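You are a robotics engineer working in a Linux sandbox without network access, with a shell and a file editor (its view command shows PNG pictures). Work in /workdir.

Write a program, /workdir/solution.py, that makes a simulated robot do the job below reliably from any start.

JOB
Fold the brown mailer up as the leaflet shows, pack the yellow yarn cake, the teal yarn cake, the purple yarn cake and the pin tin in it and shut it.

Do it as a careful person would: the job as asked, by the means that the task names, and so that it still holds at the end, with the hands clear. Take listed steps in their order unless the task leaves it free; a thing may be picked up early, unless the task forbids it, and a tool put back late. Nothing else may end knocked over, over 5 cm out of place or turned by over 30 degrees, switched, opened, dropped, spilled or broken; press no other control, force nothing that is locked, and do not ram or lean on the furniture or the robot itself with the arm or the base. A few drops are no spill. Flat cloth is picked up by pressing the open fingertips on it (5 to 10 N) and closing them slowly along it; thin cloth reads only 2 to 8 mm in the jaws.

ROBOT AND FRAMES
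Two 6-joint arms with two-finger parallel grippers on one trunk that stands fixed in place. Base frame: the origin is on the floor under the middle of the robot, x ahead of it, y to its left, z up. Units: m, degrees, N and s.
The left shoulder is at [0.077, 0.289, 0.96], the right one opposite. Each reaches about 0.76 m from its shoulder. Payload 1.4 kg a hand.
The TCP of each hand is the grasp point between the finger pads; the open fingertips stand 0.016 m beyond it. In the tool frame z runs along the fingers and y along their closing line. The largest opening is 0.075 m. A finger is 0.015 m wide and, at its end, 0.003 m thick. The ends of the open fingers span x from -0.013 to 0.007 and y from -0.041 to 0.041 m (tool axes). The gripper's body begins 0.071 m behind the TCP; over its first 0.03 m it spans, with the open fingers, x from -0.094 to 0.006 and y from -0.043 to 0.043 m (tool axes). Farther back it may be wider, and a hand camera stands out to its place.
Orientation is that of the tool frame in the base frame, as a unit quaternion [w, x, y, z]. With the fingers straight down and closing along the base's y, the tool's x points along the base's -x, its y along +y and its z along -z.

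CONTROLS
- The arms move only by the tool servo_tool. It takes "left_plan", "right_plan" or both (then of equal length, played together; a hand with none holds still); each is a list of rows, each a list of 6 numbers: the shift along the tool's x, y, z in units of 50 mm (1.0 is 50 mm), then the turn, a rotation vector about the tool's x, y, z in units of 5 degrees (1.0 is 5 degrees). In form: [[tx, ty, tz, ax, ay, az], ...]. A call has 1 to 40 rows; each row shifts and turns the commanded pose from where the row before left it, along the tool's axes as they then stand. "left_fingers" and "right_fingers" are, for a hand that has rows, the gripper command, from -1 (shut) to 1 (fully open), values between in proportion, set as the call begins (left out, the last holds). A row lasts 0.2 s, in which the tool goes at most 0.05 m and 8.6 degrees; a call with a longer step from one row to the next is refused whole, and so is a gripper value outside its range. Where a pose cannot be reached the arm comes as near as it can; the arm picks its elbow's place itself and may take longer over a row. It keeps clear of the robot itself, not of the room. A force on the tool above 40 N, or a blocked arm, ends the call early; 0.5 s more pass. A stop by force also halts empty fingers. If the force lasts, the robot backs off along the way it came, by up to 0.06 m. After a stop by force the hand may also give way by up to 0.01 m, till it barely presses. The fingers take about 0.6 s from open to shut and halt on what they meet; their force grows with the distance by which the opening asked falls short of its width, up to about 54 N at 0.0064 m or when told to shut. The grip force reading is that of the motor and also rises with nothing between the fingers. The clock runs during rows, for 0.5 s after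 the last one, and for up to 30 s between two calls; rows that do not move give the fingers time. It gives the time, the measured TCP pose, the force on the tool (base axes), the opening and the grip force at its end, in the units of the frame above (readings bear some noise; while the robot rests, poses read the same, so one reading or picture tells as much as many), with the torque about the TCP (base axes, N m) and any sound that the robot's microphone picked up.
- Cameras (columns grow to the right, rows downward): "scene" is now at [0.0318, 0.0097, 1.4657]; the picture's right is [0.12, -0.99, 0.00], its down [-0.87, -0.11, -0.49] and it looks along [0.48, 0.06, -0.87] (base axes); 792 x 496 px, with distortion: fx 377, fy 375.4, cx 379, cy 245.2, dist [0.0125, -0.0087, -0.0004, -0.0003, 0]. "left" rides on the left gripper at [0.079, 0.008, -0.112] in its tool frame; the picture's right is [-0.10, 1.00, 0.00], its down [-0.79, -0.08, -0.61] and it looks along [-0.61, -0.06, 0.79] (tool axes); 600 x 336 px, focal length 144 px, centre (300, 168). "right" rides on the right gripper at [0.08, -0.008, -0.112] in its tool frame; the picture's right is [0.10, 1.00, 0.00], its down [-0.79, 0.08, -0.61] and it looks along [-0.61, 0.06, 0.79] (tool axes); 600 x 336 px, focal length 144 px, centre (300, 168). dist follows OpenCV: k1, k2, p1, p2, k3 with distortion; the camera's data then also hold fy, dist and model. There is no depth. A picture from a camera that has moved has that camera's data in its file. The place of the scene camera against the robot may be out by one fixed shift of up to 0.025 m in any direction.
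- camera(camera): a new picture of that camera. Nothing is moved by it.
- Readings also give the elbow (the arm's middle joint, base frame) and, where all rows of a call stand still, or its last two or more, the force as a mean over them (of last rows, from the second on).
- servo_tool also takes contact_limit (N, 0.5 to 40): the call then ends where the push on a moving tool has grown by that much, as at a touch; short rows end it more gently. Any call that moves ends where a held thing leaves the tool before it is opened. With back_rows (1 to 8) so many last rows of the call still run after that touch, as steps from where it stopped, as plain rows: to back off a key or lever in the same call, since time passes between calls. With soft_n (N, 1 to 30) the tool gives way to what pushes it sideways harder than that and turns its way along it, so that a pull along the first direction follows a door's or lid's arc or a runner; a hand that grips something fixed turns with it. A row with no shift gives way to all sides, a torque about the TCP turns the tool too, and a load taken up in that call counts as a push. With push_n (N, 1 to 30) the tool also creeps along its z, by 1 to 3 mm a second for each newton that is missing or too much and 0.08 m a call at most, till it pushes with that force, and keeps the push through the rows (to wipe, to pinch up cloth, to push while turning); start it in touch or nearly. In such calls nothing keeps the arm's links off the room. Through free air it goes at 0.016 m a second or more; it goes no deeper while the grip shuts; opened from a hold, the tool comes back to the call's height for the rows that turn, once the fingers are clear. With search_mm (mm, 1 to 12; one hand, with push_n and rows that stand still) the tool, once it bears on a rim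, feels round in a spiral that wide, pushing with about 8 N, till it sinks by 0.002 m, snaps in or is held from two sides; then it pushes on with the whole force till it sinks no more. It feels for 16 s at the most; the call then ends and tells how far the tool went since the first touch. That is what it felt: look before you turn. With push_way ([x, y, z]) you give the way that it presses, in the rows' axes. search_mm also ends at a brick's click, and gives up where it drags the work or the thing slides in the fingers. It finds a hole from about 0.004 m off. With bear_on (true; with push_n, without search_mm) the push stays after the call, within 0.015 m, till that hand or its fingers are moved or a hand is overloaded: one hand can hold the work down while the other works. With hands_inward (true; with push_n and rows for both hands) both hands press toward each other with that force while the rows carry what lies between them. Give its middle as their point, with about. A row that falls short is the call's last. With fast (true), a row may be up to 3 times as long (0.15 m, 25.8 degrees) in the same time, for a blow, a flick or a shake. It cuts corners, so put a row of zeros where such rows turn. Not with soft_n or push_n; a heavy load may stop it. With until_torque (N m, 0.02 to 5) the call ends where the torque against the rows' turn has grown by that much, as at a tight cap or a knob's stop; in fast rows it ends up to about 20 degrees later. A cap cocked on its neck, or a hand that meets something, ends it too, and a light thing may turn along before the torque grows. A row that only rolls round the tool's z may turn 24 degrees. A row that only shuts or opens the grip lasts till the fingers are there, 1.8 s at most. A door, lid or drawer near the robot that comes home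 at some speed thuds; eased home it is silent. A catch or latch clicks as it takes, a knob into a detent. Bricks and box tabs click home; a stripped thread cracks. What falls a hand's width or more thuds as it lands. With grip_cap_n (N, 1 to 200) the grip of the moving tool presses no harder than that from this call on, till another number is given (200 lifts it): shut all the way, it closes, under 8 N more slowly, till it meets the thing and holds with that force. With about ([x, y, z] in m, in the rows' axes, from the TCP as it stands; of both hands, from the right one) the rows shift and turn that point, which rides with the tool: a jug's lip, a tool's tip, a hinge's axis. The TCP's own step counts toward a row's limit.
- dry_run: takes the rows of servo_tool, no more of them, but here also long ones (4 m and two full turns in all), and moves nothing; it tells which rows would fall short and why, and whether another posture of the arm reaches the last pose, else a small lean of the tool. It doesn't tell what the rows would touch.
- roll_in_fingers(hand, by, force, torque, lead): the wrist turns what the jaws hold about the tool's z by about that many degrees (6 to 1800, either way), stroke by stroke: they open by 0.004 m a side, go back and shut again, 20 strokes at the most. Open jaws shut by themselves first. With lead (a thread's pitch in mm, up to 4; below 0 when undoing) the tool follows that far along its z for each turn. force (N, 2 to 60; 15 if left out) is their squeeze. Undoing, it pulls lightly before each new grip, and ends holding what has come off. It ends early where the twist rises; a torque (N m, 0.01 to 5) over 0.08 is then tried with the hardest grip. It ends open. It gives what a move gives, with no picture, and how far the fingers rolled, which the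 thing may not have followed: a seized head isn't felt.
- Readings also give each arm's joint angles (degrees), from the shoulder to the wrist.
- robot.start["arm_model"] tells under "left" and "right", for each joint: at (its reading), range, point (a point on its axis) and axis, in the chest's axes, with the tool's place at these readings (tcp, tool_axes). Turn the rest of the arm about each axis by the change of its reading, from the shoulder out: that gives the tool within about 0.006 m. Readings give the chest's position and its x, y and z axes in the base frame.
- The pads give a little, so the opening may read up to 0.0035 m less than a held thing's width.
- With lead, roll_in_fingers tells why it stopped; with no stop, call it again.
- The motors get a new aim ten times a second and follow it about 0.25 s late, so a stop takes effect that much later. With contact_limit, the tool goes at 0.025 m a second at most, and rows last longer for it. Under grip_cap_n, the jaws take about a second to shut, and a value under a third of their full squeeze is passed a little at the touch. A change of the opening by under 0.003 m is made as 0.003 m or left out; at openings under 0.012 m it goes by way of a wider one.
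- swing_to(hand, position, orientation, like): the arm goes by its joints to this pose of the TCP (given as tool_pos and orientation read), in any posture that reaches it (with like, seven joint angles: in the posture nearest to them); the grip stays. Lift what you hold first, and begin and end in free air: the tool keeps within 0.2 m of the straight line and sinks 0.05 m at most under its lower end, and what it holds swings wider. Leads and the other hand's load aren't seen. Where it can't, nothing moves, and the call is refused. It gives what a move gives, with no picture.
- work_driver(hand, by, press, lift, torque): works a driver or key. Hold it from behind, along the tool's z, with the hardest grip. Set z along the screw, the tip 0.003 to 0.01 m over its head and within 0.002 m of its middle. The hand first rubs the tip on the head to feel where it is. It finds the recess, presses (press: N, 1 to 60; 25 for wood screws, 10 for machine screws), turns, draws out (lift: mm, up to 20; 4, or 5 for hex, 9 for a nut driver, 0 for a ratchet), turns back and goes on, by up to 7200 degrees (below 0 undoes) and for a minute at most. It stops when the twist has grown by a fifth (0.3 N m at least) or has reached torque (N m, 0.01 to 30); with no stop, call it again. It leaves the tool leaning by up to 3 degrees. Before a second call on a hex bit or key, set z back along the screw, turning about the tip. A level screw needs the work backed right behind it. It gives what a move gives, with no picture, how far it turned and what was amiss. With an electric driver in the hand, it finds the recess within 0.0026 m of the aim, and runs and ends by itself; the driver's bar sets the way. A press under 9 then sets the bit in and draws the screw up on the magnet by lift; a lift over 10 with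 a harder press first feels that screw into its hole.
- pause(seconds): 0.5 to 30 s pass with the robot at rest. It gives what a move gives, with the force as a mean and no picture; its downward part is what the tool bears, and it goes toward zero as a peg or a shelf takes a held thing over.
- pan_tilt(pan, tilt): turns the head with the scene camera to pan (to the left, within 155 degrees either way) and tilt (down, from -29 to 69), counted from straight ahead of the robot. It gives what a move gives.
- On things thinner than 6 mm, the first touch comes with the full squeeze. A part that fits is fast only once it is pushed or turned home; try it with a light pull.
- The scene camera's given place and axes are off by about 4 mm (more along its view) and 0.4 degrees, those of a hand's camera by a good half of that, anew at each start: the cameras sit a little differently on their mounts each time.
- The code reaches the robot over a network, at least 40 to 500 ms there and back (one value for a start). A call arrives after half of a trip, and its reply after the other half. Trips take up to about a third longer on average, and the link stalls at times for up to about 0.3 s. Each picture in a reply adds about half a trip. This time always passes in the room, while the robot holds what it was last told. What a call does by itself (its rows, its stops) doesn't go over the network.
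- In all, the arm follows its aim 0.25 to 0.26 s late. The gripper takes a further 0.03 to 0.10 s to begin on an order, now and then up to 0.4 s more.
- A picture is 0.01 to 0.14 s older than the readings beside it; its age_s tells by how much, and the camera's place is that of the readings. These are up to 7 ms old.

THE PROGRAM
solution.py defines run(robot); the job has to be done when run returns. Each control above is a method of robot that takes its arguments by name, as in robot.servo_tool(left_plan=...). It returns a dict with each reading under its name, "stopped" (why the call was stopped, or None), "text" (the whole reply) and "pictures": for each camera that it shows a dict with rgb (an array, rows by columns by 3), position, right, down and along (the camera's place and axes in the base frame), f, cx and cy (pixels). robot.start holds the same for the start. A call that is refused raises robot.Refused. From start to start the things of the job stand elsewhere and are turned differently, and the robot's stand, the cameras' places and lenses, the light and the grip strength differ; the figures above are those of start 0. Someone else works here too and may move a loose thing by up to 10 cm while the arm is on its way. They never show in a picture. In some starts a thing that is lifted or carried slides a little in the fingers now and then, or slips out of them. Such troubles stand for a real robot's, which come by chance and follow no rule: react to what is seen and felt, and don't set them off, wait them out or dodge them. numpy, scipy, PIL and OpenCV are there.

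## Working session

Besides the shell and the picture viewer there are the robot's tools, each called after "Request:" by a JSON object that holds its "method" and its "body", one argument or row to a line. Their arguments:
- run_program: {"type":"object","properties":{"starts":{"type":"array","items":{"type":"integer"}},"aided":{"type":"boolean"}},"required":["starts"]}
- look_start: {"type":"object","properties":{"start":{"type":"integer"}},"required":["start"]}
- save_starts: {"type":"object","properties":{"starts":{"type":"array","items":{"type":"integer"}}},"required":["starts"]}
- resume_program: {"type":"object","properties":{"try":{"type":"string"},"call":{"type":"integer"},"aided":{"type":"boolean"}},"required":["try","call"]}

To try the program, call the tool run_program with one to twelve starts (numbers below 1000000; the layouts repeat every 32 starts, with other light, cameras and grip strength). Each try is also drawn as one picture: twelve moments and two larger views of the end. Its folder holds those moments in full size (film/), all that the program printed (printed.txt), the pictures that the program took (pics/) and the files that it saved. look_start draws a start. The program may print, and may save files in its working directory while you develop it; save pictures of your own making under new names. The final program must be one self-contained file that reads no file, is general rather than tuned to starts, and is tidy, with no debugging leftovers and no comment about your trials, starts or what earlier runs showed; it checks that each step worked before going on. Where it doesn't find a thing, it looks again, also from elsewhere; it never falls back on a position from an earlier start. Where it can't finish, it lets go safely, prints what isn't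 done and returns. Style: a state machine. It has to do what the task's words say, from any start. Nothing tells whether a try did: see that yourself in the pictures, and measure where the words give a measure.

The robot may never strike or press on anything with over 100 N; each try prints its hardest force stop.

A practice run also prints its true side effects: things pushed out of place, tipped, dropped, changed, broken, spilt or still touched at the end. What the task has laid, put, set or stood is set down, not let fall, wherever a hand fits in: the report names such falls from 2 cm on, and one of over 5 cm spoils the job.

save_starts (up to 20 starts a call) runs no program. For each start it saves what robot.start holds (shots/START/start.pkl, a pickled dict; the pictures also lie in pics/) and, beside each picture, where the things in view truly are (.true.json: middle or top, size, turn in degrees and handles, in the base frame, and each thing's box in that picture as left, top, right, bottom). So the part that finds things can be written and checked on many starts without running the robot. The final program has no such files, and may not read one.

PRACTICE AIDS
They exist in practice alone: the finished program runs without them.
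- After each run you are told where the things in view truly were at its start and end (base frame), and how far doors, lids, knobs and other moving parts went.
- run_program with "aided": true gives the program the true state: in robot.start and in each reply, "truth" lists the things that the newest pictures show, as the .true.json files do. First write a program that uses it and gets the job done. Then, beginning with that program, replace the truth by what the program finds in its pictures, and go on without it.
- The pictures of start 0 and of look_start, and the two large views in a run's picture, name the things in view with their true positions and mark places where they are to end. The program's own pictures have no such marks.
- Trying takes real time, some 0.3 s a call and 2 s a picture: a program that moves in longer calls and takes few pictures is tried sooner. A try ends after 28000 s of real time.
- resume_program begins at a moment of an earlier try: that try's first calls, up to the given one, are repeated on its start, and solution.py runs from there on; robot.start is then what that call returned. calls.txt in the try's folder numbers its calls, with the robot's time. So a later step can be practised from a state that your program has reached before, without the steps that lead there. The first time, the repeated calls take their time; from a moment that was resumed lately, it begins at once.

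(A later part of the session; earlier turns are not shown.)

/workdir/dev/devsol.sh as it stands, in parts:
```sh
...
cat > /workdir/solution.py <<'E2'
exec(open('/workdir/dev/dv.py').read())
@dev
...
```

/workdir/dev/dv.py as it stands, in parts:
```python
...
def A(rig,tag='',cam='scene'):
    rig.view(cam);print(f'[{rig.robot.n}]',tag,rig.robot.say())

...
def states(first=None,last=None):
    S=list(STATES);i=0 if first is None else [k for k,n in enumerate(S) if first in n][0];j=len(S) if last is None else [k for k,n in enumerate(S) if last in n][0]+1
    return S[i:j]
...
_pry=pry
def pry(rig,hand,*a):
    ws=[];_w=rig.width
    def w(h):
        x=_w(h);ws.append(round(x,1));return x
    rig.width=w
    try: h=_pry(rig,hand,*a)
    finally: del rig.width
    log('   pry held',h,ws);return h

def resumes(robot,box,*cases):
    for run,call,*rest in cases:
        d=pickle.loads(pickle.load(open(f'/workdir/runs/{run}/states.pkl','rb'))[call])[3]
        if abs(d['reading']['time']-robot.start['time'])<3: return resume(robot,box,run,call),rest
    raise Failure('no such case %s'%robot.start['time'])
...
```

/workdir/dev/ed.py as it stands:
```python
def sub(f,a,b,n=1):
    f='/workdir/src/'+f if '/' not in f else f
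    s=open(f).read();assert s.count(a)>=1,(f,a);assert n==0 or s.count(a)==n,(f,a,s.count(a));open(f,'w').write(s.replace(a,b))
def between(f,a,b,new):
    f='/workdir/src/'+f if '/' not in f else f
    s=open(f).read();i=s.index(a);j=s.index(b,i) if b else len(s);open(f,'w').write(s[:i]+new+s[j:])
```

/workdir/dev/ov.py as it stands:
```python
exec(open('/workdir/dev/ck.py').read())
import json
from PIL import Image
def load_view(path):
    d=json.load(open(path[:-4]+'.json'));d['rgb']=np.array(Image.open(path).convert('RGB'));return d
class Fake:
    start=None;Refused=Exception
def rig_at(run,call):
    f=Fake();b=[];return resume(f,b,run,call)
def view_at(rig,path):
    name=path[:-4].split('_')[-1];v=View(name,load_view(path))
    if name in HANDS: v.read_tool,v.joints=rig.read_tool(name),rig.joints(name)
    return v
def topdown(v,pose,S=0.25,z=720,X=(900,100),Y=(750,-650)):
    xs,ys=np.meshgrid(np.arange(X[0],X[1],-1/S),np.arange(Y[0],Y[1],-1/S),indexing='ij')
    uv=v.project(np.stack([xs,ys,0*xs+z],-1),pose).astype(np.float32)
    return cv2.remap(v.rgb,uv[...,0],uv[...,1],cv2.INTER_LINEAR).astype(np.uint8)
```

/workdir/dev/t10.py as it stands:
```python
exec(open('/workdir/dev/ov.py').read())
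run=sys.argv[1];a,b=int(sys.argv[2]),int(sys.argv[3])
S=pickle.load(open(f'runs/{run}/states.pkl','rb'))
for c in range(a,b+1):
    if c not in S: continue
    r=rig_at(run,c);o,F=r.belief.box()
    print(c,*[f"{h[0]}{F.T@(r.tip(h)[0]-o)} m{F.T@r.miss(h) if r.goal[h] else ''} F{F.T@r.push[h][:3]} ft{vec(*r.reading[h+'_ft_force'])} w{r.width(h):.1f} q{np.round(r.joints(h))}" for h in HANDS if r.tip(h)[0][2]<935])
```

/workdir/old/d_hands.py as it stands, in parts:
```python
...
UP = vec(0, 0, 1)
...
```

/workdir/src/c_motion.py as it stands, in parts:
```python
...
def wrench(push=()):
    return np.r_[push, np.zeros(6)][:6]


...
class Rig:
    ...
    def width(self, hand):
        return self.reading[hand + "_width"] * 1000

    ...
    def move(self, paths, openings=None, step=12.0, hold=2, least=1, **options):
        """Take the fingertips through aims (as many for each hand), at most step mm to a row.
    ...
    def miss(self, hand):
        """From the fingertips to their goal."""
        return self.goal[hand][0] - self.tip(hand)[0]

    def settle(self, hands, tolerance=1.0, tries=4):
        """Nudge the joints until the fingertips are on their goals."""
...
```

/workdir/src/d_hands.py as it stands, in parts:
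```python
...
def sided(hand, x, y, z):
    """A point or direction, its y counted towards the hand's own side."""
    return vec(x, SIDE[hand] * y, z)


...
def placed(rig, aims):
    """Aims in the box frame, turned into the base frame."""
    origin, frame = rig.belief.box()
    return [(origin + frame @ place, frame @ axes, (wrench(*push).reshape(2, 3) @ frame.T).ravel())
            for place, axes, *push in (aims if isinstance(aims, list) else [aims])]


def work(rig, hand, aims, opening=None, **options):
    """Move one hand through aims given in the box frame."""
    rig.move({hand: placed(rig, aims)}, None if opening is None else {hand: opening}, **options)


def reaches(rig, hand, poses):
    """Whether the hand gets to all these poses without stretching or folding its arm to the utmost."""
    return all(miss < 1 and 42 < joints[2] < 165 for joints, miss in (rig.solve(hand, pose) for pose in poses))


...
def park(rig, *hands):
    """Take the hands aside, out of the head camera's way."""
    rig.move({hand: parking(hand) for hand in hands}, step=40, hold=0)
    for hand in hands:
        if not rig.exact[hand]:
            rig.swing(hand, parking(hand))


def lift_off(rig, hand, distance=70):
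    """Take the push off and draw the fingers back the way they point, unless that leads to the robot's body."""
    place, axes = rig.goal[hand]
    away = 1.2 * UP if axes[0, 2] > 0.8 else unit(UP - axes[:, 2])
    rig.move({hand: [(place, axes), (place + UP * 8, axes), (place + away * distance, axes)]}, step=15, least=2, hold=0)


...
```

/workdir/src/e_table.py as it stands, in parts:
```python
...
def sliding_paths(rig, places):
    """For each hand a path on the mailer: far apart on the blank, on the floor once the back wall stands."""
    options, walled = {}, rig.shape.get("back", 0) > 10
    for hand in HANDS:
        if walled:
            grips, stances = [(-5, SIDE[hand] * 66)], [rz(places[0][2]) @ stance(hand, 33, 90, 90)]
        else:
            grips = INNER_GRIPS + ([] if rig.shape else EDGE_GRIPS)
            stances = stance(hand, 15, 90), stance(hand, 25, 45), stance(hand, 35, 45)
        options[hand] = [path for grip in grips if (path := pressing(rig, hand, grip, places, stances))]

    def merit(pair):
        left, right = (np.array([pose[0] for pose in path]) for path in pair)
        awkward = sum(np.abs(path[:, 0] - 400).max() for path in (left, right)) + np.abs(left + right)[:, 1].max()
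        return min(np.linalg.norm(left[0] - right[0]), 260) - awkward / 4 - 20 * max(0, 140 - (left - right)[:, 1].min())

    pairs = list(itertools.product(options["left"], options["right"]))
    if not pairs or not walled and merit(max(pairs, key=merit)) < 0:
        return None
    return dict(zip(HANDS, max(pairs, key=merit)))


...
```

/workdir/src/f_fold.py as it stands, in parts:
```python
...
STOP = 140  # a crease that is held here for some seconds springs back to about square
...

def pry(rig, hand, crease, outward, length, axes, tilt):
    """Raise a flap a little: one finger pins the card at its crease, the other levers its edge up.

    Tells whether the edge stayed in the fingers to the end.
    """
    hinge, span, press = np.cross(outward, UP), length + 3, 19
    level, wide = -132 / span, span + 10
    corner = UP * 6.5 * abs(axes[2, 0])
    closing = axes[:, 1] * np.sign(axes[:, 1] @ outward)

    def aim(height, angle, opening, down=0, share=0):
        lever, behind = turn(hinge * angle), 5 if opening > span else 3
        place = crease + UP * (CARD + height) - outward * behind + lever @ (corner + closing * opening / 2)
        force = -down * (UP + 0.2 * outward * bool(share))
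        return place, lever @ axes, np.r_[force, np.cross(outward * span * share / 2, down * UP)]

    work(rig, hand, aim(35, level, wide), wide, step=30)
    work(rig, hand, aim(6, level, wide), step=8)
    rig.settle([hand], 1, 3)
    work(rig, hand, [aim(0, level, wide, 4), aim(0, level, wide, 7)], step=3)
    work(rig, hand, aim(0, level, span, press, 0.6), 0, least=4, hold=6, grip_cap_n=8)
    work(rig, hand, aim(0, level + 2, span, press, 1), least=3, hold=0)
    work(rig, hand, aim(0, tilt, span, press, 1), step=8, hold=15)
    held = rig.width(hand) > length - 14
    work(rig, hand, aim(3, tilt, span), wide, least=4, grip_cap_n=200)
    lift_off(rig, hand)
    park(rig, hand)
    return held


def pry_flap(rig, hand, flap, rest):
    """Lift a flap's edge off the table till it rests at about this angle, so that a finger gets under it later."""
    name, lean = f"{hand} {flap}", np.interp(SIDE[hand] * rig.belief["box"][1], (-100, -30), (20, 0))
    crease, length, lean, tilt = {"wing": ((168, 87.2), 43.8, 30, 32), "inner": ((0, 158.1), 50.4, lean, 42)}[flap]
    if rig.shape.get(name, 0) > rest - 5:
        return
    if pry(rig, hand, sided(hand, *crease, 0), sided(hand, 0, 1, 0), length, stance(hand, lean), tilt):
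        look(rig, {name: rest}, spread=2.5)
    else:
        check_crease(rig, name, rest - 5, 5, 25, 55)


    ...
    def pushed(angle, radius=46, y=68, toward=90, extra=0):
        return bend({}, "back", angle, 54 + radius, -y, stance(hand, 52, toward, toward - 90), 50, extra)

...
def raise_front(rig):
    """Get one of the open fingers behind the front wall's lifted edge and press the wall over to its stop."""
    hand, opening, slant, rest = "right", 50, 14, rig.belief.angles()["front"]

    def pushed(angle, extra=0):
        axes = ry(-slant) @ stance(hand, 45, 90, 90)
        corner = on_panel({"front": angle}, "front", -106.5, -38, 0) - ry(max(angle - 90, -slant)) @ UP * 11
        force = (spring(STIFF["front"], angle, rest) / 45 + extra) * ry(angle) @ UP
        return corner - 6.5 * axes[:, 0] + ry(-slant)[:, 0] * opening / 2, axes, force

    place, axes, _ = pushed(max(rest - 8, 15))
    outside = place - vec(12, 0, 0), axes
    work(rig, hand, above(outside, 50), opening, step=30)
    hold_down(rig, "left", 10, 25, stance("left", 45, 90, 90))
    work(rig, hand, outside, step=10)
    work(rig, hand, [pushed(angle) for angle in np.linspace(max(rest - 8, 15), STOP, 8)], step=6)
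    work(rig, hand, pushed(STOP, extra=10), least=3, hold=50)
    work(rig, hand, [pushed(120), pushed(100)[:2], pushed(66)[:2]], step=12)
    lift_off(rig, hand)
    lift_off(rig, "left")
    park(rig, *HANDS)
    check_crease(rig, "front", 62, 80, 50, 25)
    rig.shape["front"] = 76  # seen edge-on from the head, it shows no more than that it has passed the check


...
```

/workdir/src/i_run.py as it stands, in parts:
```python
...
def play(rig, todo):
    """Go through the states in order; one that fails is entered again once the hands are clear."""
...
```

```bash
cd /workdir && python3 - <<'E'
exec(open('/workdir/dev/ed.py').read())
F='/workdir/src/f_fold.py'
between(F,'def pry(','def pry_flap','''def pry(rig, hand, crease, length, axes, tilt):
    """Raise a flap a little: one finger presses on it next to its crease, the other bears on its edge and levers it up.

    Tells whether the edge stayed in the fingers to the end.
    """
    outward, span, wide, press = sided(hand, 0, 1, 0), length - 5, length + 8, 18
    level, corner = -132 / length, UP * (CARD / 2 + 6.5 * abs(axes[2, 0]))
    closing = axes[:, 1] * np.sign(axes[:, 1] @ outward)

    def aim(height, angle, down=0, share=0):
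        lever = rx(SIDE[hand] * angle)
        arm = lever @ (corner + outward * 5 + closing * span / 2)
        torque = np.cross(arm, down * UP) * share
        return crease + UP * (CARD / 2 + height) + arm, lever @ axes, np.r_[-down * UP, torque]

    work(rig, hand, aim(35, level), wide, step=30, grip_cap_n=200)
    work(rig, hand, aim(6, level), step=8)
    rig.settle([hand], 1, 3)
    work(rig, hand, [aim(0, level, 4), aim(0, level, 7), aim(0, level, press, 0.4)], step=3, least=2)
    work(rig, hand, aim(0, level, press, 0.4), span - 1, hold=3)
    work(rig, hand, aim(0, level + 2, press, 1), least=3, hold=0)
    work(rig, hand, aim(0, tilt, press, 1), step=8, hold=15)
    held = rig.reading[hand + "_finger_force"] > 3
    work(rig, hand, aim(3, tilt), wide, least=4)
    lift_off(rig, hand)
    park(rig, hand)
    return held


''')
sub(F,"sided(hand, *crease, 0), sided(hand, 0, 1, 0), length,","sided(hand, *crease, 0), length,")
sub(F,'''    work(rig, hand, [pushed(angle) for angle in np.linspace(max(rest - 8, 15), STOP, 8)], step=6)
''','''    follow(rig, hand, [pushed(angle) for angle in np.linspace(max(rest - 8, 15), STOP, 10)])
''')
sub('/workdir/src/d_hands.py','''def reaches(''','''def follow(rig, hand, aims):
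    """As work, but aim by aim, pushing the harder the farther the fingers fall behind."""
    extra = np.zeros(3)
    for place, axes, push in placed(rig, aims):
        rig.move({hand: (place, axes, push + wrench(extra))}, step=6, least=2, hold=0)
        extra = np.clip(extra + 0.1 * rig.miss(hand), -3, 3)


def reaches(''')
sub('/workdir/src/e_table.py','''grips, stances = [(-5, SIDE[hand] * 66)], [''','''grips, stances = [(-5, SIDE[hand] * y) for y in (128, 108, 88)], [''')
sub('/workdir/src/e_table.py','''far apart on the blank, on the floor once the back wall stands."""''','''far apart on the blank, and in front of the back wall once that stands."""''')
sub('/workdir/dev/dv.py','''    ws=[];_w=rig.width
    def w(h):
        x=_w(h);ws.append(round(x,1));return x
    rig.width=w
    try: h=_pry(rig,hand,*a)
    finally: del rig.width
''','''    ws=[];_w=work
    def w(*a,**k):
        _w(*a,**k);ws.append(f"{rig.width(hand):.1f}:{rig.reading[hand+'_finger_force']:.0f}")
    globals()['work']=w
    try: h=_pry(rig,hand,*a)
    finally: globals()['work']=_w
    ws=ws[3:6]
''')
E
cat > solution.py <<'E'
exec(open('/workdir/dev/dv.py').read())
@dev
def run(robot,box):
    rig,r=resumes(robot,box,('112_start111',116),('112_start100',119),('103_start65',106))
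    play(rig,states("lid's edge","raise the front"))
    A(rig,'end')
E
```

```text
(no output)
```

Request:
{"method": "resume_program", "body": {
  "try": "112_start111",
  "call": 116,
  "aided": true
}}

```text
start 111: the program ran to its end; ended at 490 s after 93 calls; force stops 0; side effects: none; picture: runs/121_start111/film.png
truly, at the start (base frame, m): brown mailer middle [0.414, -0.038, 0.721], turned -77.0 degrees; yellow yarn cake middle [0.305, -0.268, 0.734], turned 55.0 degrees; brown mailer inside top [0.418, -0.037, 0.723], turned -77.0 degrees; teal yarn cake middle [0.646, -0.208, 0.734], turned 55.0 degrees; purple yarn cake middle [0.406, 0.213, 0.734], turned -110.0 degrees; pin tin middle [0.367, 0.306, 0.73], turned 99.0 degrees; brown mailer right front ear middle [0.364, -0.172, 0.721], turned to -0.0 degrees (shut 90.0, open 0.0); brown mailer right wall top middle [0.45, -0.189, 0.721], turned to 0.0 degrees (shut 90.0, open 0.0); brown mailer right inner wall middle [0.456, -0.217, 0.721], turned to 0.0 degrees (shut 90.0, open 0.0); brown mailer right outer wall middle [0.443, -0.16, 0.721], turned to -0.0 degrees (shut 90.0, open 0.0); brown mailer right back ear middle [0.518, -0.135, 0.721], turned to 0.0 degrees (shut 90.0, open 0.0); brown mailer front wall middle [0.336, -0.057, 0.721], turned to 0.0 degrees (shut 90.0, open 0.0); brown mailer left inner wall middle [0.372, 0.141, 0.721], turned to 0.0 degrees (shut 90.0, open 0.0); brown mailer left wall top middle [0.379, 0.113, 0.721], turned to 0.0 degrees (shut 90.0, open 0.0); brown mailer left front ear middle [0.31, 0.059, 0.721], turned to -0.0 degrees (shut 90.0, open 0.0); brown mailer back wall middle [0.493, -0.02, 0.721], turned to -0.0 degrees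 (shut 90.0, open 0.0)
truly, at the end (base frame, m): brown mailer middle [0.397, -0.027, 0.721], turned -86.0 degrees; yellow yarn cake middle [0.528, -0.362, 0.734], turned 39.0 degrees; brown mailer inside top [0.401, -0.026, 0.723], turned -86.0 degrees; teal yarn cake middle [0.597, -0.367, 0.734], turned 55.0 degrees; purple yarn cake middle [0.42, 0.348, 0.734], turned -79.0 degrees; pin tin middle [0.341, 0.348, 0.73], turned 160.0 degrees; brown mailer right inner wall middle [0.409, -0.209, 0.73], turned to 20.3 degrees (shut 90.0, open 0.0); brown mailer right front ear middle [0.344, -0.148, 0.746], turned to -12.7 degrees (shut 90.0, open 0.0); brown mailer left inner wall middle [0.385, 0.156, 0.731], turned to 20.2 degrees (shut 90.0, open 0.0); brown mailer right wall top middle [0.407, -0.181, 0.722], turned to -0.3 degrees (shut 90.0, open 0.0); brown mailer right lid wing middle [0.476, -0.127, 0.827], turned to 15.8 degrees (shut 90.0, open 0.0); brown mailer right outer wall middle [0.405, -0.151, 0.722], turned to 0.0 degrees (shut 90.0, open 0.0); brown mailer left wall top middle [0.387, 0.128, 0.722], turned to -0.2 degrees (shut 90.0, open 0.0); brown mailer left front ear middle [0.329, 0.087, 0.746], turned to -12.7 degrees (shut 90.0, open 0.0); brown mailer right back ear middle [0.464, -0.141, 0.746], turned to -0.9 degrees (shut 90.0, open 0.0); brown mailer left lid wing middle [0.467, 0.084, 0.826], turned to -0.0 degrees (shut 90.0, open 0.0)
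truly, parts that move: brown mailer right front ear turns from 90 (shut) to 0 (open) degrees: -0 at the start, -27.9 to -0 on the way, -12.7 at the end; brown mailer right wall top turns from 90 (shut) to 0 (open) degrees: 0 at the start, -0.3 to 0.4 on the way, -0.3 at the end; brown mailer right inner wall turns from 90 (shut) to 0 (open) degrees: 0 at the start, 0 to 43.9 on the way, 20.3 at the end; brown mailer right outer wall turns from 90 (shut) to 0 (open) degrees: -0 at the start, -0.2 to 1.4 on the way, 0 at the end; brown mailer right back ear turns from 90 (shut) to 0 (open) degrees: 0 at the start, -7.1 to 0.1 on the way, -0.9 at the end; brown mailer front wall turns from 90 (shut) to 0 (open) degrees: 0 at the start, 0 to 146.8 on the way, 87.1 at the end; brown mailer left inner wall turns from 90 (shut) to 0 (open) degrees: 0 at the start, 0 to 43.9 on the way, 20.2 at the end; brown mailer left wall top turns from 90 (shut) to 0 (open) degrees: 0 at the start, -0.3 to 0.3 on the way, -0.2 at the end
The mailer is folded, packed and shut.
END call 209
```

```bash
cd /workdir && cat runs/121_start111/log.txt | cut -c1-200;  python3 dev/t10.py 121_start111 186 206 | grep -v "^[0-9]*$" | sed 's/l\[.*\] r\[/r[/' | cut -c1-130
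```

```text
  [117] box[395. -24.   2.] e[-3.1  2.   0.3]
[117] t233 >> lift the lid's edge
   pry held True ['38.8:5', '38.8:5', '38.8:4']
  [128] box[395. -24.   2.] e[-2.8  2.   0.3] Rw:?/12
  [129] box[395. -24.   2.] e[-2.6  2.1  0.3] Rfe:0/3
[129] t264 >> lift the right edge
   pry held True ['46.9:12', '46.5:10', '46.2:10']
  [141] box[395. -25.   2.] e[-2.5  1.9  0.3] Ri:20/19
  [142] box[395. -25.   2.] e[-2.5  1.9  0.3]
[142] t293 >> lift the left edge
   pry held True ['45.8:10', '45.8:11', '45.8:10']
  [155] box[395. -25.   2.] e[-3.1  2.4  0.3] Li:20/19 Lfe:0/3
  [156] box[395. -25.   2.] e[-3.1  2.3  0.3]
[156] t324 >> lift the front edge
  [168] box[399. -27.   4.] e[-3.5  2.3 -0.1] front:?/24
  [169] box[399. -27.   4.] e[-3.4  2.2 -0.1]
[169] t369 >> raise the back wall
  [185] box[397. -27.   4.] e[-3.4  2.3 -0.4] Rw:16/16 back:?/77 lid:?/3 tuck:?/-3
  [186] box[397. -27.   4.] e[-3.5  2.4 -0.4]
[186] t433 >> raise the front wall
  [208] box[397. -27.   4.] e[-3.2  2.2 -0.2] Lfe:-13/-10 Rfe:-13/-9 front:?/79
The mailer is folded, packed and shut.
[209] end box[397. -27.   4.] Li:20 Lfe:-13 Ri:20 Rfe:-13 Rw:16
END call 209
187 r[-90.6 -33.7  66. ] m[-0.1  0.3 -0.2] F[0. 0. 0.] ft[-2.1 -2.3  1.6] w50.4 q[ 34.  11. 152. -22.  60. -54.]
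188 r[-90.5 -32.7  66.4] m[-0.2 -0.7 -0.7] F[0. 0. 0.] ft[-1.8 -1.5  1.7] w50.4 q[ 34.  11. 151. -22.  60. -54.]
189 r[-90.5 -32.5  66.5] m[-0.2 -0.9 -0.8] F[0. 0. 0.] ft[-1.1 -1.9  0.4] w50.4 q[ 34.  11. 151. -22.  60. -54.]
190 r[-90.3 -32.2  66.7] m[-0.4 -1.2 -1. ] F[0. 0. 0.] ft[-2.2 -1.6  1.3] w50.4 q[ 34.  11. 151. -22.  60. -54.]
191 r[-93.7 -34.4  15.2] m[3.  1.  0.6] F[0. 0. 0.] ft[-0.6  0.   2.2] w50.4 q[ 35.  26. 153. -38.  60. -54.]
192 r[-79.2 -33.6  14.7] m[0.5 0.2 1.1] F[0. 0. 0.] ft[-1.5 -0.9  1.5] w50.4 q[ 33.  27. 150. -36.  59. -55.]
193 r[-73.3 -32.3  27.4] m[-0.6 -1.1 -0.2] F[0.2 0.  0.4] ft[-2.1  0.6 -3.5] w50.4 q[ 33.  24. 149. -31.  59. -56.]
194 r[-66.3 -33.2  36.4] m[-0.2 -0.2  0.8] F[ 0.9 -0.1  1. ] ft[-2.6  0.3 -4.2] w50.8 q[ 32.  22. 147. -27.  58. -56.]
195 r[-59.1 -33.6  43.6] m[2.1 0.2 1.6] F[ 1.8 -0.1  1.3] ft[-3.1  1.6 -5.1] w50.8 q[ 31.  21. 145. -23.  58. -58.]
196 r[-50.3 -34.2  49.2] m[4.4 0.8 1.5] F[ 2.6 -0.1  1.1] ft[-4.6  2.2 -5.3] w50.8 q[ 30.  20. 142. -20.  57. -58.]
197 r[-39.6 -34.6  52.3] m[4.  1.2 1. ] F[ 3.5 -0.   0.7] ft[-8.1 -0.9  1.5] w50.8 q[ 29.  21. 140. -17.  56. -59.]
198 r[-27.7 -34.4  52.4] m[2.  1.  0.8] F[4.3 0.1 0.1] ft[-7.6 -1.5  1. ] w50.8 q[ 28.  23. 137. -15.  56. -60.]
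199 r[-15.4 -34.   50.7] m[-0.7  0.6  0.1] F[ 4.6  0.2 -0.8] ft[-7.3 -0.7  2.8] w50.8 q[ 27.  24. 135. -15.  56. -60.]
200 r[ -7.1 -33.7  46.6] m[-0.3  0.3 -0.3] F[ 4.4  0.3 -1.7] ft[-6.9 -0.8  4.2] w50.8 q[ 27.  27. 133. -15.  56. -61.]
201 r[  0.1 -33.6  40.7] m[-0.2  0.2 -0.9] F[ 4.   0.3 -2.8] ft[-7.4 -3.7  6.4] w50.8 q[ 26.  29. 131. -14.  55. -62.]
203 r[  5.4 -45.6  33.4] m[-5.5 12.1  6.4] F[  9.3   0.  -11.1] ft[-5.5 -0.6 10.4] w50.8 q[ 26.  29. 131. -16.  58. -62.]
204 r[-51.  -33.2  49.5] m[ 0.1 -0.2 -0.8] F[0. 0. 0.] ft[ 3.4  0.3 -2.5] w50.4 q[ 30.  20. 143. -21.  58. -58.]
205 r[-51.8 -58.3 118.5] m[-5.7 -2.  -5.5] F[0. 0. 0.] ft[-0.5  1.  -2. ] w50.4 q[ 25.   3. 141.  -0.  55. -63.]
206 r[-55.4 -59.8 116.8] m[-2.1 -0.6 -3.8] F[0. 0. 0.] ft[-1.   1.4 -2.3] w50.4 q[ 25.   3. 141.   1.  55. -63.]
```

```bash
cd /workdir && sed -i 's/work(rig, hand, pushed(STOP, extra=10), least=3, hold=50)/work(rig, hand, pushed(STOP, extra=7), least=3, hold=50)/' src/f_fold.py && cat dev/devsol.sh && sh dev/devsol.sh && cat solution.py
```

```text
#!/bin/sh
cat > /workdir/solution.py <<'E2'
exec(open('/workdir/dev/dv.py').read())
@dev
def run(robot,box):
    play(fresh(robot,box),states())
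E2
exec(open('/workdir/dev/dv.py').read())
@dev
def run(robot,box):
    play(fresh(robot,box),states())
```

Request:
{"method": "run_program", "body": {
  "starts": [128,132,149,159],
  "aided": true
}}

```text
start 128: the program ran to its end; ended at 1508 s after 706 calls; force stops 0; side effects: none; picture: runs/122_start128/film.png
truly, at the start (base frame, m): brown mailer middle [0.44, -0.056, 0.721], turned -93.0 degrees; yellow yarn cake middle [0.592, -0.327, 0.734], turned -111.0 degrees; brown mailer inside top [0.444, -0.056, 0.723], turned -93.0 degrees; teal yarn cake middle [0.4, -0.329, 0.734], turned 134.0 degrees; purple yarn cake middle [0.432, 0.37, 0.734], turned -30.0 degrees; pin tin middle [0.512, 0.217, 0.73], turned 164.0 degrees; brown mailer right front ear middle [0.354, -0.169, 0.721], turned to -0.0 degrees (shut 90.0, open 0.0); brown mailer left front ear middle [0.368, 0.067, 0.721], turned to -0.0 degrees (shut 90.0, open 0.0); brown mailer right wall top middle [0.431, -0.21, 0.721], turned to 0.0 degrees (shut 90.0, open 0.0); brown mailer right outer wall middle [0.433, -0.18, 0.721], turned to -0.0 degrees (shut 90.0, open 0.0); brown mailer right inner wall middle [0.429, -0.239, 0.721], turned to 0.0 degrees (shut 90.0, open 0.0); brown mailer left inner wall middle [0.451, 0.128, 0.721], turned to 0.0 degrees (shut 90.0, open 0.0); brown mailer left wall top middle [0.449, 0.099, 0.721], turned to 0.0 degrees (shut 90.0, open 0.0); brown mailer left outer wall middle [0.447, 0.069, 0.721], turned to -0.0 degrees (shut 90.0, open 0.0); brown mailer front wall middle [0.36, -0.051, 0.721], turned to 0.0 degrees (shut 90.0, open 0.0); brown mailer right back ear middle [0.512, -0.179, 0.721], turned to 0.0 degrees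 (shut 90.0, open 0.0)
truly, at the end (base frame, m): brown mailer middle [0.411, -0.016, 0.721], turned -89.0 degrees; teal yarn cake middle [0.427, -0.031, 0.737], turned -147.0 degrees; pin tin middle [0.407, 0.008, 0.733], turned 121.0 degrees; brown mailer right wall top middle [0.413, -0.112, 0.775], turned to 87.5 degrees (shut 90.0, open 0.0); brown mailer right front ear middle [0.382, -0.112, 0.747], turned to 89.5 degrees (shut 90.0, open 0.0); brown mailer right outer wall middle [0.413, -0.115, 0.748], turned to 89.5 degrees (shut 90.0, open 0.0); brown mailer right inner wall middle [0.412, -0.108, 0.749], turned to 91.7 degrees (shut 90.0, open 0.0); brown mailer right lid wing middle [0.413, -0.104, 0.753], turned to 88.8 degrees (shut 90.0, open 0.0); brown mailer left wall top middle [0.409, 0.079, 0.774], turned to 92.0 degrees (shut 90.0, open 0.0); brown mailer left outer wall middle [0.409, 0.082, 0.748], turned to 89.5 degrees (shut 90.0, open 0.0); brown mailer left inner wall middle [0.409, 0.075, 0.748], turned to 87.3 degrees (shut 90.0, open 0.0); brown mailer left lid wing middle [0.409, 0.071, 0.753], turned to 88.8 degrees (shut 90.0, open 0.0); brown mailer front wall middle [0.356, -0.018, 0.748], turned to 89.4 degrees (shut 90.0, open 0.0); brown mailer tuck flap middle [0.359, -0.017, 0.747], turned to 88.1 degrees (shut 90.0, open 0.0)
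truly, parts that move: brown mailer right front ear turns from 90 (shut) to 0 (open) degrees: -0 at the start, -6.4 to 157 on the way, 89.5 at the end; brown mailer left front ear turns from 90 (shut) to 0 (open) degrees: -0 at the start, -6.4 to 155.7 on the way, 89.5 at the end; brown mailer right wall top turns from 90 (shut) to 0 (open) degrees: 0 at the start, -0.4 to 94 on the way, 87.5 at the end; brown mailer right outer wall turns from 90 (shut) to 0 (open) degrees: -0 at the start, -0.1 to 90.6 on the way, 89.5 at the end; brown mailer right inner wall turns from 90 (shut) to 0 (open) degrees: 0 at the start, 0 to 124.4 on the way, 91.7 at the end; brown mailer left inner wall turns from 90 (shut) to 0 (open) degrees: 0 at the start, 0 to 123.5 on the way, 87.3 at the end; brown mailer left wall top turns from 90 (shut) to 0 (open) degrees: 0 at the start, -0.4 to 94 on the way, 92 at the end; brown mailer left outer wall turns from 90 (shut) to 0 (open) degrees: -0 at the start, -0.1 to 90.6 on the way, 89.5 at the end
Could not fold the left wing: the left wing stands at 84 degrees only
Could not fold the right wing: the right wing stands at 85 degrees only
The mailer is folded, packed and shut.
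END call 706

start 132: the program ran to its end; ended at 1719 s after 729 calls; force stops 0; side effects: none; picture: runs/122_start132/film.png
truly, at the start (base frame, m): brown mailer middle [0.39, -0.033, 0.721], turned -108.0 degrees; yellow yarn cake middle [0.432, -0.349, 0.734], turned 40.0 degrees; brown mailer inside top [0.394, -0.034, 0.723], turned -108.0 degrees; teal yarn cake middle [0.359, -0.402, 0.734], turned 159.0 degrees; purple yarn cake middle [0.341, 0.209, 0.734], turned 115.0 degrees; pin tin middle [0.526, 0.126, 0.73], turned -38.0 degrees; brown mailer front wall middle [0.314, -0.007, 0.721], turned to 0.0 degrees (shut 90.0, open 0.0); brown mailer left front ear middle [0.352, 0.104, 0.721], turned to -0.0 degrees (shut 90.0, open 0.0); brown mailer right inner wall middle [0.331, -0.208, 0.721], turned to 0.0 degrees (shut 90.0, open 0.0); brown mailer right wall top middle [0.341, -0.18, 0.721], turned to 0.0 degrees (shut 90.0, open 0.0); brown mailer right outer wall middle [0.35, -0.151, 0.721], turned to -0.0 degrees (shut 90.0, open 0.0); brown mailer right front ear middle [0.277, -0.12, 0.721], turned to -0.0 degrees (shut 90.0, open 0.0); brown mailer right back ear middle [0.427, -0.17, 0.721], turned to 0.0 degrees (shut 90.0, open 0.0); brown mailer left outer wall middle [0.429, 0.086, 0.721], turned to -0.0 degrees (shut 90.0, open 0.0); brown mailer left wall top middle [0.439, 0.114, 0.721], turned to 0.0 degrees (shut 90.0, open 0.0); brown mailer left inner wall middle [0.448, 0.142, 0.721], turned to 0.0 degrees (shut 90.0, open 0.0)
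truly, at the end (base frame, m): brown mailer middle [0.416, -0.013, 0.721], turned -90.0 degrees; yellow yarn cake middle [0.435, -0.032, 0.737], turned 82.0 degrees; teal yarn cake middle [0.412, -0.072, 0.737], turned -157.0 degrees; pin tin middle [0.411, 0.004, 0.733], turned -82.0 degrees; brown mailer right wall top middle [0.416, -0.108, 0.775], turned to 87.6 degrees (shut 90.0, open 0.0); brown mailer right front ear middle [0.385, -0.108, 0.747], turned to 89.5 degrees (shut 90.0, open 0.0); brown mailer right outer wall middle [0.416, -0.112, 0.748], turned to 89.5 degrees (shut 90.0, open 0.0); brown mailer left wall top middle [0.416, 0.082, 0.774], turned to 92.0 degrees (shut 90.0, open 0.0); brown mailer right inner wall middle [0.416, -0.104, 0.749], turned to 91.6 degrees (shut 90.0, open 0.0); brown mailer right lid wing middle [0.416, -0.1, 0.753], turned to 90.1 degrees (shut 90.0, open 0.0); brown mailer left outer wall middle [0.416, 0.086, 0.748], turned to 89.5 degrees (shut 90.0, open 0.0); brown mailer left inner wall middle [0.416, 0.078, 0.748], turned to 87.2 degrees (shut 90.0, open 0.0); brown mailer left lid wing middle [0.416, 0.074, 0.753], turned to 89.1 degrees (shut 90.0, open 0.0)
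truly, parts that move: brown mailer front wall turns from 90 (shut) to 0 (open) degrees: 0 at the start, 0 to 144.5 on the way, 89.4 at the end; brown mailer left front ear turns from 90 (shut) to 0 (open) degrees: -0 at the start, -22.9 to 153.9 on the way, 89.5 at the end; brown mailer right inner wall turns from 90 (shut) to 0 (open) degrees: 0 at the start, 0 to 123.6 on the way, 91.6 at the end; brown mailer right wall top turns from 90 (shut) to 0 (open) degrees: 0 at the start, -0.4 to 94.1 on the way, 87.6 at the end; brown mailer right outer wall turns from 90 (shut) to 0 (open) degrees: -0 at the start, -0.1 to 90.6 on the way, 89.5 at the end; brown mailer right front ear turns from 90 (shut) to 0 (open) degrees: -0 at the start, -22.9 to 153.3 on the way, 89.5 at the end; brown mailer right back ear turns from 90 (shut) to 0 (open) degrees: 0 at the start, -5.3 to 149.6 on the way, 89.5 at the end; brown mailer left outer wall turns from 90 (shut) to 0 (open) degrees: -0 at the start, -0.2 to 90.5 on the way, 89.5 at the end
Could not fold the left wing: the left wing stands at 86 degrees only
Could not fold the right wing: the right wing stands at 86 degrees only
The mailer is folded, packed and shut.
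END call 729

start 149: the program ran to its end; ended at 331 s after 175 calls; force stops 0; side effects: none; picture: runs/122_start149/film.png
truly, at the start (base frame, m): brown mailer middle [0.438, -0.264, 0.721], turned -15.0 degrees; yellow yarn cake middle [0.37, -0.434, 0.734], turned 167.0 degrees; brown mailer inside top [0.439, -0.26, 0.723], turned -15.0 degrees; teal yarn cake middle [0.576, -0.459, 0.734], turned 64.0 degrees; purple yarn cake middle [0.356, 0.023, 0.734], turned -97.0 degrees; pin tin middle [0.33, 0.092, 0.73], turned -118.0 degrees; brown mailer left front ear middle [0.303, -0.309, 0.721], turned to -0.0 degrees (shut 90.0, open 0.0); brown mailer front wall middle [0.417, -0.342, 0.721], turned to 0.0 degrees (shut 90.0, open 0.0); brown mailer left lid wing middle [0.378, -0.081, 0.721], turned to 0.0 degrees (shut 90.0, open 0.0); brown mailer left outer wall middle [0.318, -0.231, 0.721], turned to -0.0 degrees (shut 90.0, open 0.0); brown mailer left wall top middle [0.289, -0.224, 0.721], turned to -0.0 degrees (shut 90.0, open 0.0); brown mailer left back ear middle [0.345, -0.157, 0.721], turned to 0.0 degrees (shut 90.0, open 0.0); brown mailer left inner wall middle [0.261, -0.216, 0.721], turned to -0.0 degrees (shut 90.0, open 0.0); brown mailer lid middle [0.48, -0.11, 0.721], turned to -0.0 degrees (shut 90.0, open 0.0); brown mailer tuck flap middle [0.5, -0.038, 0.721], turned to -0.0 degrees (shut 90.0, open 0.0); brown mailer right front ear middle [0.532, -0.372, 0.721], turned to -0.0 degrees (shut 90.0, open 0.0)
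truly, at the end (base frame, m): brown mailer middle [0.378, -0.107, 0.722], turned -88.0 degrees; yellow yarn cake middle [0.37, -0.434, 0.734], turned 167.0 degrees; brown mailer inside top [0.382, -0.106, 0.723], turned -88.0 degrees; teal yarn cake middle [0.576, -0.459, 0.734], turned 64.0 degrees; purple yarn cake middle [0.311, -0.391, 0.734], turned -81.0 degrees; pin tin middle [0.402, 0.351, 0.73], turned -117.0 degrees; brown mailer right inner wall middle [0.385, -0.291, 0.722], turned to -0.0 degrees (shut 90.0, open 0.0); brown mailer right front ear middle [0.304, -0.228, 0.722], turned to 0.1 degrees (shut 90.0, open 0.0); brown mailer right wall top middle [0.384, -0.261, 0.722], turned to 0.1 degrees (shut 90.0, open 0.0); brown mailer right outer wall middle [0.383, -0.231, 0.722], turned to 0.0 degrees (shut 90.0, open 0.0); brown mailer right back ear middle [0.462, -0.222, 0.722], turned to 0.1 degrees (shut 90.0, open 0.0); brown mailer front wall middle [0.298, -0.11, 0.722], turned to 0.0 degrees (shut 90.0, open 0.0); brown mailer right lid wing middle [0.543, -0.206, 0.722], turned to 0.0 degrees (shut 90.0, open 0.0); brown mailer left inner wall middle [0.371, 0.078, 0.722], turned to 0.0 degrees (shut 90.0, open 0.0); brown mailer back wall middle [0.459, -0.103, 0.722], turned to -0.0 degrees (shut 90.0, open 0.0); brown mailer left wall top middle [0.372, 0.048, 0.722], turned to -0.0 degrees (shut 90.0, open 0.0)
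truly, parts that move: brown mailer left front ear turns from 90 (shut) to 0 (open) degrees: -0 at the start, -0 to -0 on the way, 0 at the end; brown mailer front wall turns from 90 (shut) to 0 (open) degrees: 0 at the start, 0 to 0.1 on the way, 0 at the end; brown mailer left lid wing turns from 90 (shut) to 0 (open) degrees: 0 at the start, 0 to 0 on the way, 0 at the end; brown mailer left outer wall turns from 90 (shut) to 0 (open) degrees: -0 at the start, -0.1 to -0 on the way, 0 at the end; brown mailer left wall top turns from 90 (shut) to 0 (open) degrees: -0 at the start, -0.1 to -0 on the way, -0 at the end; brown mailer left back ear turns from 90 (shut) to 0 (open) degrees: 0 at the start, -0.1 to 0 on the way, 0 at the end; brown mailer left inner wall turns from 90 (shut) to 0 (open) degrees: -0 at the start, -0 to 0.1 on the way, 0 at the end; brown mailer lid turns from 90 (shut) to 0 (open) degrees: -0 at the start, -0 to 0.1 on the way, 0 at the end
Could not lift the lid's edge: the right wing stands at -1 degrees only
Could not lift the lid's edge: the right wing stands at -1 degrees only
Could not lift the lid's edge: the right wing stands at -1 degrees only
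Could not lift the lid's edge: the right wing stands at -1 degrees only
Not done: lift the lid's edge; lift the right edge; lift the left edge; lift the front edge; raise the back wall; raise the front wall; fold the right ears in; fold the left ears in; raise the left wall; raise the right wall; roll the right wall over; roll the left wall over; pack the first thing; pack the second thing; pack the third thing; pack the fourth thing; fold the left wing; fold the right wing; fold the tuck flap; tuck the lid in; press the lid shut
END call 175

start 159: the program ran to its end; ended at 1101 s after 489 calls; force stops 0; side effects: none; picture: runs/122_start159/film.png
truly, at the start (base frame, m): brown mailer middle [0.481, 0.11, 0.721], turned -127.0 degrees; yellow yarn cake middle [0.507, -0.214, 0.734], turned 107.0 degrees; brown mailer inside top [0.484, 0.108, 0.723], turned -127.0 degrees; teal yarn cake middle [0.425, -0.159, 0.734], turned 116.0 degrees; purple yarn cake middle [0.418, 0.38, 0.734], turned 170.0 degrees; pin tin middle [0.488, 0.392, 0.73], turned -158.0 degrees; brown mailer front wall middle [0.417, 0.159, 0.721], turned to 0.0 degrees (shut 90.0, open 0.0); brown mailer left front ear middle [0.489, 0.252, 0.721], turned to -0.0 degrees (shut 90.0, open 0.0); brown mailer right front ear middle [0.346, 0.063, 0.721], turned to -0.0 degrees (shut 90.0, open 0.0); brown mailer left outer wall middle [0.556, 0.21, 0.721], turned to -0.0 degrees (shut 90.0, open 0.0); brown mailer right outer wall middle [0.406, 0.01, 0.721], turned to -0.0 degrees (shut 90.0, open 0.0); brown mailer left wall top middle [0.574, 0.234, 0.721], turned to 0.0 degrees (shut 90.0, open 0.0); brown mailer right wall top middle [0.388, -0.013,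 0.721], turned to 0.0 degrees (shut 90.0, open 0.0); brown mailer left inner wall middle [0.592, 0.257, 0.721], turned to 0.0 degrees (shut 90.0, open 0.0); brown mailer right inner wall middle [0.37, -0.037, 0.721], turned to 0.0 degrees (shut 90.0, open 0.0); brown mailer back wall middle [0.545, 0.062, 0.721], turned to -0.0 degrees (shut 90.0, open 0.0)
truly, at the end (base frame, m): brown mailer middle [0.381, -0.106, 0.721], turned -135.0 degrees; yellow yarn cake middle [0.362, 0.427, 0.734], turned 107.0 degrees; brown mailer inside top [0.384, -0.109, 0.723], turned -135.0 degrees; teal yarn cake middle [0.559, 0.351, 0.734], turned 118.0 degrees; purple yarn cake middle [0.418, 0.38, 0.734], turned 170.0 degrees; pin tin middle [0.488, 0.392, 0.73], turned -158.0 degrees; brown mailer right lid wing middle [0.363, -0.237, 0.825], turned to 14.4 degrees (shut 90.0, open 0.0); brown mailer right wall top middle [0.283, -0.204, 0.76], turned to 37.3 degrees (shut 90.0, open 0.0); brown mailer right inner wall middle [0.299, -0.189, 0.776], turned to 71.3 degrees (shut 90.0, open 0.0); brown mailer tuck flap middle [0.455, -0.18, 0.895], turned to 0.1 degrees (shut 90.0, open 0.0); brown mailer right back ear middle [0.338, -0.204, 0.752], turned to 79.1 degrees (shut 90.0, open 0.0); brown mailer right outer wall middle [0.297, -0.19, 0.739], turned to 41.8 degrees (shut 90.0, open 0.0); brown mailer lid middle [0.44, -0.165, 0.823], turned to 0.0 degrees (shut 90.0, open 0.0); brown mailer right front ear middle [0.283, -0.144, 0.754], turned to 87.9 degrees (shut 90.0, open 0.0); brown mailer back wall middle [0.424, -0.15, 0.747], turned to 73.5 degrees (shut 90.0, open 0.0); brown mailer front wall middle [0.335, -0.061, 0.746], turned to 66.1 degrees (shut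 90.0, open 0.0)
truly, parts that move: brown mailer front wall turns from 90 (shut) to 0 (open) degrees: 0 at the start, 0 to 138.5 on the way, 66.1 at the end; brown mailer left front ear turns from 90 (shut) to 0 (open) degrees: -0 at the start, -7.9 to 158.6 on the way, 92.2 at the end; brown mailer right front ear turns from 90 (shut) to 0 (open) degrees: -0 at the start, -7.9 to 152.9 on the way, 87.9 at the end; brown mailer left outer wall turns from 90 (shut) to 0 (open) degrees: -0 at the start, -0.1 to 81.3 on the way, 37.9 at the end; brown mailer right outer wall turns from 90 (shut) to 0 (open) degrees: -0 at the start, -0.1 to 91 on the way, 41.8 at the end; brown mailer left wall top turns from 90 (shut) to 0 (open) degrees: 0 at the start, -0.4 to 7.1 on the way, 1.1 at the end; brown mailer right wall top turns from 90 (shut) to 0 (open) degrees: 0 at the start, -0.4 to 72.7 on the way, 37.3 at the end; brown mailer left inner wall turns from 90 (shut) to 0 (open) degrees: 0 at the start, 0 to 43 on the way, 20.8 at the end
Could not lift the lid's edge: the right wing stands at 2 degrees only
Could not raise the back wall: the back stands at -5 degrees only
Could not roll the right wall over: the tabs of the right wall did not click into the floor
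Could not roll the right wall over: the tabs of the right wall did not click into the floor
Could not roll the right wall over: the right hand did not get hold of the card
Could not roll the right wall over: the right hand did not get hold of the card
Not done: roll the right wall over; roll the left wall over; pack the first thing; pack the second thing; pack the third thing; pack the fourth thing; fold the left wing; fold the right wing; fold the tuck flap; tuck the lid in; press the lid shut
END call 489
```

```bash
cd /workdir; grep -h "pry held" runs/122_*/log.txt; tail -28 runs/122_start149/log.txt | cut -c1-160; echo; sed -n '/>> lift the lid/,$p' runs/122_start159/log.txt | cut -c1-190
```

```text
   pry held True ['39.8:10', '39.8:10', '39.5:9']
   pry held True ['46.8:12', '46.8:13', '46.5:12']
   pry held True ['47.3:14', '46.5:10', '46.3:9']
   pry held True ['39.2:10', '38.9:7', '38.9:6']
   pry held True ['46.6:13', '46.6:12', '46.2:11']
   pry held True ['46.6:13', '46.6:12', '46.6:11']
   pry held False ['38.5:5', '38.1:4', '37.1:0']
   pry held False ['39.2:7', '38.8:5', '37.4:0']
   pry held False ['39.5:7', '39.2:6', '37.8:0']
   pry held False ['38.5:4', '38.1:4', '36.7:0']
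   pry held False ['39.1:6', '38.9:6', '37.6:0']
   pry held True ['38.9:8', '38.9:9', '38.8:8']
   pry held True ['46.9:13', '46.9:12', '46.7:12']
   pry held True ['46.6:13', '46.6:13', '46.4:12']
  [82] box[ 378. -140.   15.] e[ 0.1 -2.  -0.3]
  [82] slide [ 378.1 -142.    14.7] [ 380. -100.    0.]
  [91] box[ 378. -105.    3.] e[ 0.3 -2.1 -0.2]
[91] t174 >> gauge the arms at the work place
  [92] box[ 378. -105.    3.] e[ 0.3 -2.1 -0.2]
  [119] box[ 378. -105.    3.] e[-0.2 -1.1 -0.2]
  [120] box[ 378. -105.    3.] e[-0.2 -1.1 -0.2]
[121] t221 >> lift the lid's edge
   pry held False ['38.5:5', '38.1:4', '37.1:0']
  [134] box[ 379. -106.    3.] e[-0.6 -0.5 -0.1]
Could not lift the lid's edge: the right wing stands at -1 degrees only
  [135] box[ 379. -106.    3.] e[-0.5 -0.4 -0.2] Rfe:0/3
[135] t249 >> lift the lid's edge
   pry held False ['39.2:7', '38.8:5', '37.4:0']
  [147] box[ 379. -106.    3.] e[ 0.1 -0.9 -0.4]
Could not lift the lid's edge: the right wing stands at -1 degrees only
  [148] box[ 379. -106.    3.] e[ 0.  -1.1 -0.4]
[148] t275 >> lift the lid's edge
   pry held False ['39.5:7', '39.2:6', '37.8:0']
  [161] box[ 377. -106.    2.] e[ 0.1 -0.9  0.3]
Could not lift the lid's edge: the right wing stands at -1 degrees only
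  [162] box[ 377. -106.    2.] e[ 0.1 -1.   0.3]
[162] t303 >> lift the lid's edge
   pry held False ['38.5:4', '38.1:4', '36.7:0']
  [175] box[ 378. -107.    2.] e[-0.2 -0.4  0.2]
Could not lift the lid's edge: the right wing stands at -1 degrees only
Not done: lift the lid's edge; lift the right edge; lift the left edge; lift the front edge; raise the back wall; raise the front wall; fold the right ears in; 
END call 175

[124] t224 >> lift the lid's edge
   pry held False ['39.1:6', '38.9:6', '37.6:0']
  [136] box[430. -22.  -1.] e[-4.7  2.5 -0.1]
Could not lift the lid's edge: the right wing stands at 2 degrees only
  [137] box[430. -22.  -1.] e[-4.8  2.5 -0.1] Rw:?/3
[137] t252 >> lift the lid's edge
   pry held True ['38.9:8', '38.9:9', '38.8:8']
  [148] box[431. -23.  -1.] e[-5.1  2.8 -0.1] Rw:?/14
  [149] box[431. -23.  -1.] e[-5.1  2.8 -0.1]
[149] t279 >> lift the right edge
   pry held True ['46.9:13', '46.9:12', '46.7:12']
  [162] box[431. -24.  -1.] e[-5.   3.2 -0.1] Ri:20/18
  [163] box[431. -24.  -1.] e[-5.1  3.1 -0. ]
[163] t306 >> lift the left edge
   pry held True ['46.6:13', '46.6:13', '46.4:12']
  [176] box[431. -22.  -1.] e[-5.3  2.8 -0.1] Li:20/18
  [177] box[431. -22.  -1.] e[-5.3  2.8 -0.1]
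[177] t333 >> lift the front edge
  [189] box[436. -22.   1.] e[-5.3  2.4  0.3] Lfe:0/3 Rfe:0/4 front:?/23
  [190] box[436. -22.   1.] e[-5.2  2.4  0.3]
[190] t374 >> raise the back wall
  [206] box[440. -18.   4.] e[-0.7  1.4 -0. ] front:26/38 Ro:0/6 Rbe:-0/-3 back:?/-5 lid:?/5
Could not raise the back wall: the back stands at -5 degrees only
  [207] box[440. -18.   4.] e[-0.5  1.5 -0. ]
  [207] slide [439.5 -16.5   4. ] [425. -20.   0.]
  [216] box[426. -23.   1.] e[-5.4  3.3  0.2] Ro:-0/1 Rbe:-0/3 front:?/24 back:?/7 Rw:?/17
[216] t453 >> raise the back wall
  [232] box[423. -24.   0.] e[-5.1  3.3 -0.4] Rbe:-1/1 Rw:20/19 back:?/76
  [233] box[423. -24.   0.] e[-5.2  3.2 -0.4]
  [233] slide [417.8 -20.8  -0.4] [390. -20.   0.]
  [242] box[403. -23.   0.] e[-5.5  2.5 -0. ] front:?/27 tuck:?/-3
[242] t532 >> raise the front wall
  [264] box[407. -24.   1.] e[-7.   2.8  0.6] Lfe:-1/-1 Rfe:-1/0 front:?/72 back:?/73 Lo:?/4
  [265] box[407. -24.   1.] e[-7.1  2.7  0.7] Lbe:?/-3
[265] t581 >> fold the right ears in
  [271] box[407. -22.   2.] e[-6.   1.7  0.6] front:86/87 back:76/74 lid:-1/2 Lbe:-1/0 Rfe:-1/-2
  [289] box[408. -23.   2.] e[-6.3  2.6 -0. ] Rfe:89/90 Rbe:84/85 front:?/73 back:?/68
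  [290] box[408. -23.   2.] e[-6.1  2.5 -0.1]
  [290] tow [401.9 -20.5   1.9] [390. -20.   0.]
  [305] box[397. -23.  -1.] e[-1.8  2.9  0. ] Lo:0/-2 Lfe:-1/-4 front:?/68 back:?/72 Lbe:?/3
[305] t677 >> fold the left ears in
  [311] box[403. -26.  -2.] e[-6.1  2.9  0.7] front:86/87 back:70/67 Rw:20/15 Lo:?/3 Lbe:?/-2
  [329] box[402. -26.  -1.] e[-6.2  3.   0.3] Lfe:92/90 Rw:20/18 front:?/76 Lbe:?/82 Lw:?/-3
  [330] box[402. -26.  -1.] e[-6.1  3.   0.3]
[330] t746 >> raise the left wall
  [338] box[403. -27.  -1.] e[-5.6  2.7  0.2] front:86/87 Rw:20/14
  [351] box[405. -26.  -1.] e[-6.2  2.4  0.8] Lo:44/44 Li:21/20 Rw:20/18 front:?/75
  [352] box[405. -26.  -1.] e[-6.1  2.5  0.7]
[352] t794 >> raise the right wall
  [358] box[407. -24.   0.] e[-6.   1.7  0.4] front:86/87 Lbe:83/83
  [371] box[410. -24.  -1.] e[-5.6  2.5  0.4] Ro:50/51 Ri:22/21 front:?/76
  [372] box[410. -24.  -1.] e[-5.3  2.6  0.4]
  [372] tow [404.7 -21.4  -0.6] [390. -20.   0.]
  [386] box[396. -23.   0.] e[-5.8  3.  -0.3]
[386] t869 >> roll the right wall over
  [394] box[396. -22.   3.] e[ 3.3  6.  -1.9] front:75/76 back:79/81 tuck:0/0 Lbe:86/90 Lw:0/0 Ro:?/43 Rr:?/5 Ri:?/25
  [423] box[385. -12.   0.] e[-6.1  2.3  0. ] Lo:41/41 Ro:52/52 Rr:40/44 Ri:73/67 Rw:14/16 back:?/76 Lbe:?/81
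Could not roll the right wall over: the tabs of the right wall did not click into the floor
  [424] box[385. -12.   0.] e[-6.   2.4 -0. ]
  [424] tow [379.   -9.6  -0. ] [390. -20.   0.]
  [436] box[394. -23.   0.] e[3.  2.1 0.1] Lo:41/38 Rr:40/47 back:?/82 lid:?/-3 tuck:?/-3
[436] t981 >> roll the right wall over
  [444] box[395. -22.   0.] e[5.1 2.9 0.7] back:73/80 Lo:41/42 Lbe:89/90
  [473] box[ 387. -110.  -42.] e[-3.8  2.5 -0.2] front:71/92 back:76/75 lid:0/1 Ro:42/96 Rr:37/90 Ri:71/90 Rbe:79/90 Lo:?/36 Lbe:?/84
Could not roll the right wall over: the tabs of the right wall did not click into the floor
  [474] box[ 387. -110.  -42.] e[-3.9  2.6 -0.2]
  [474] tow [ 383.1 -107.4  -42.2] [390. -20.   0.]
Could not roll the right wall over: the right hand did not get hold of the card
  [482] box[ 385. -108.  -43.] e[-5.7  4.4 -0.2] front:68/92 back:75/71 lid:0/4 Lo:?/40
  [482] tow [ 379.3 -103.6  -43.2] [390. -20.   0.]
Could not roll the right wall over: the right hand did not get hold of the card
Not done: roll the right wall over; roll the left wall over; pack the first thing; pack the second thing; pack the third thing; pack the fourth thing; fold the left wing; fold the right wing
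END call 489
```

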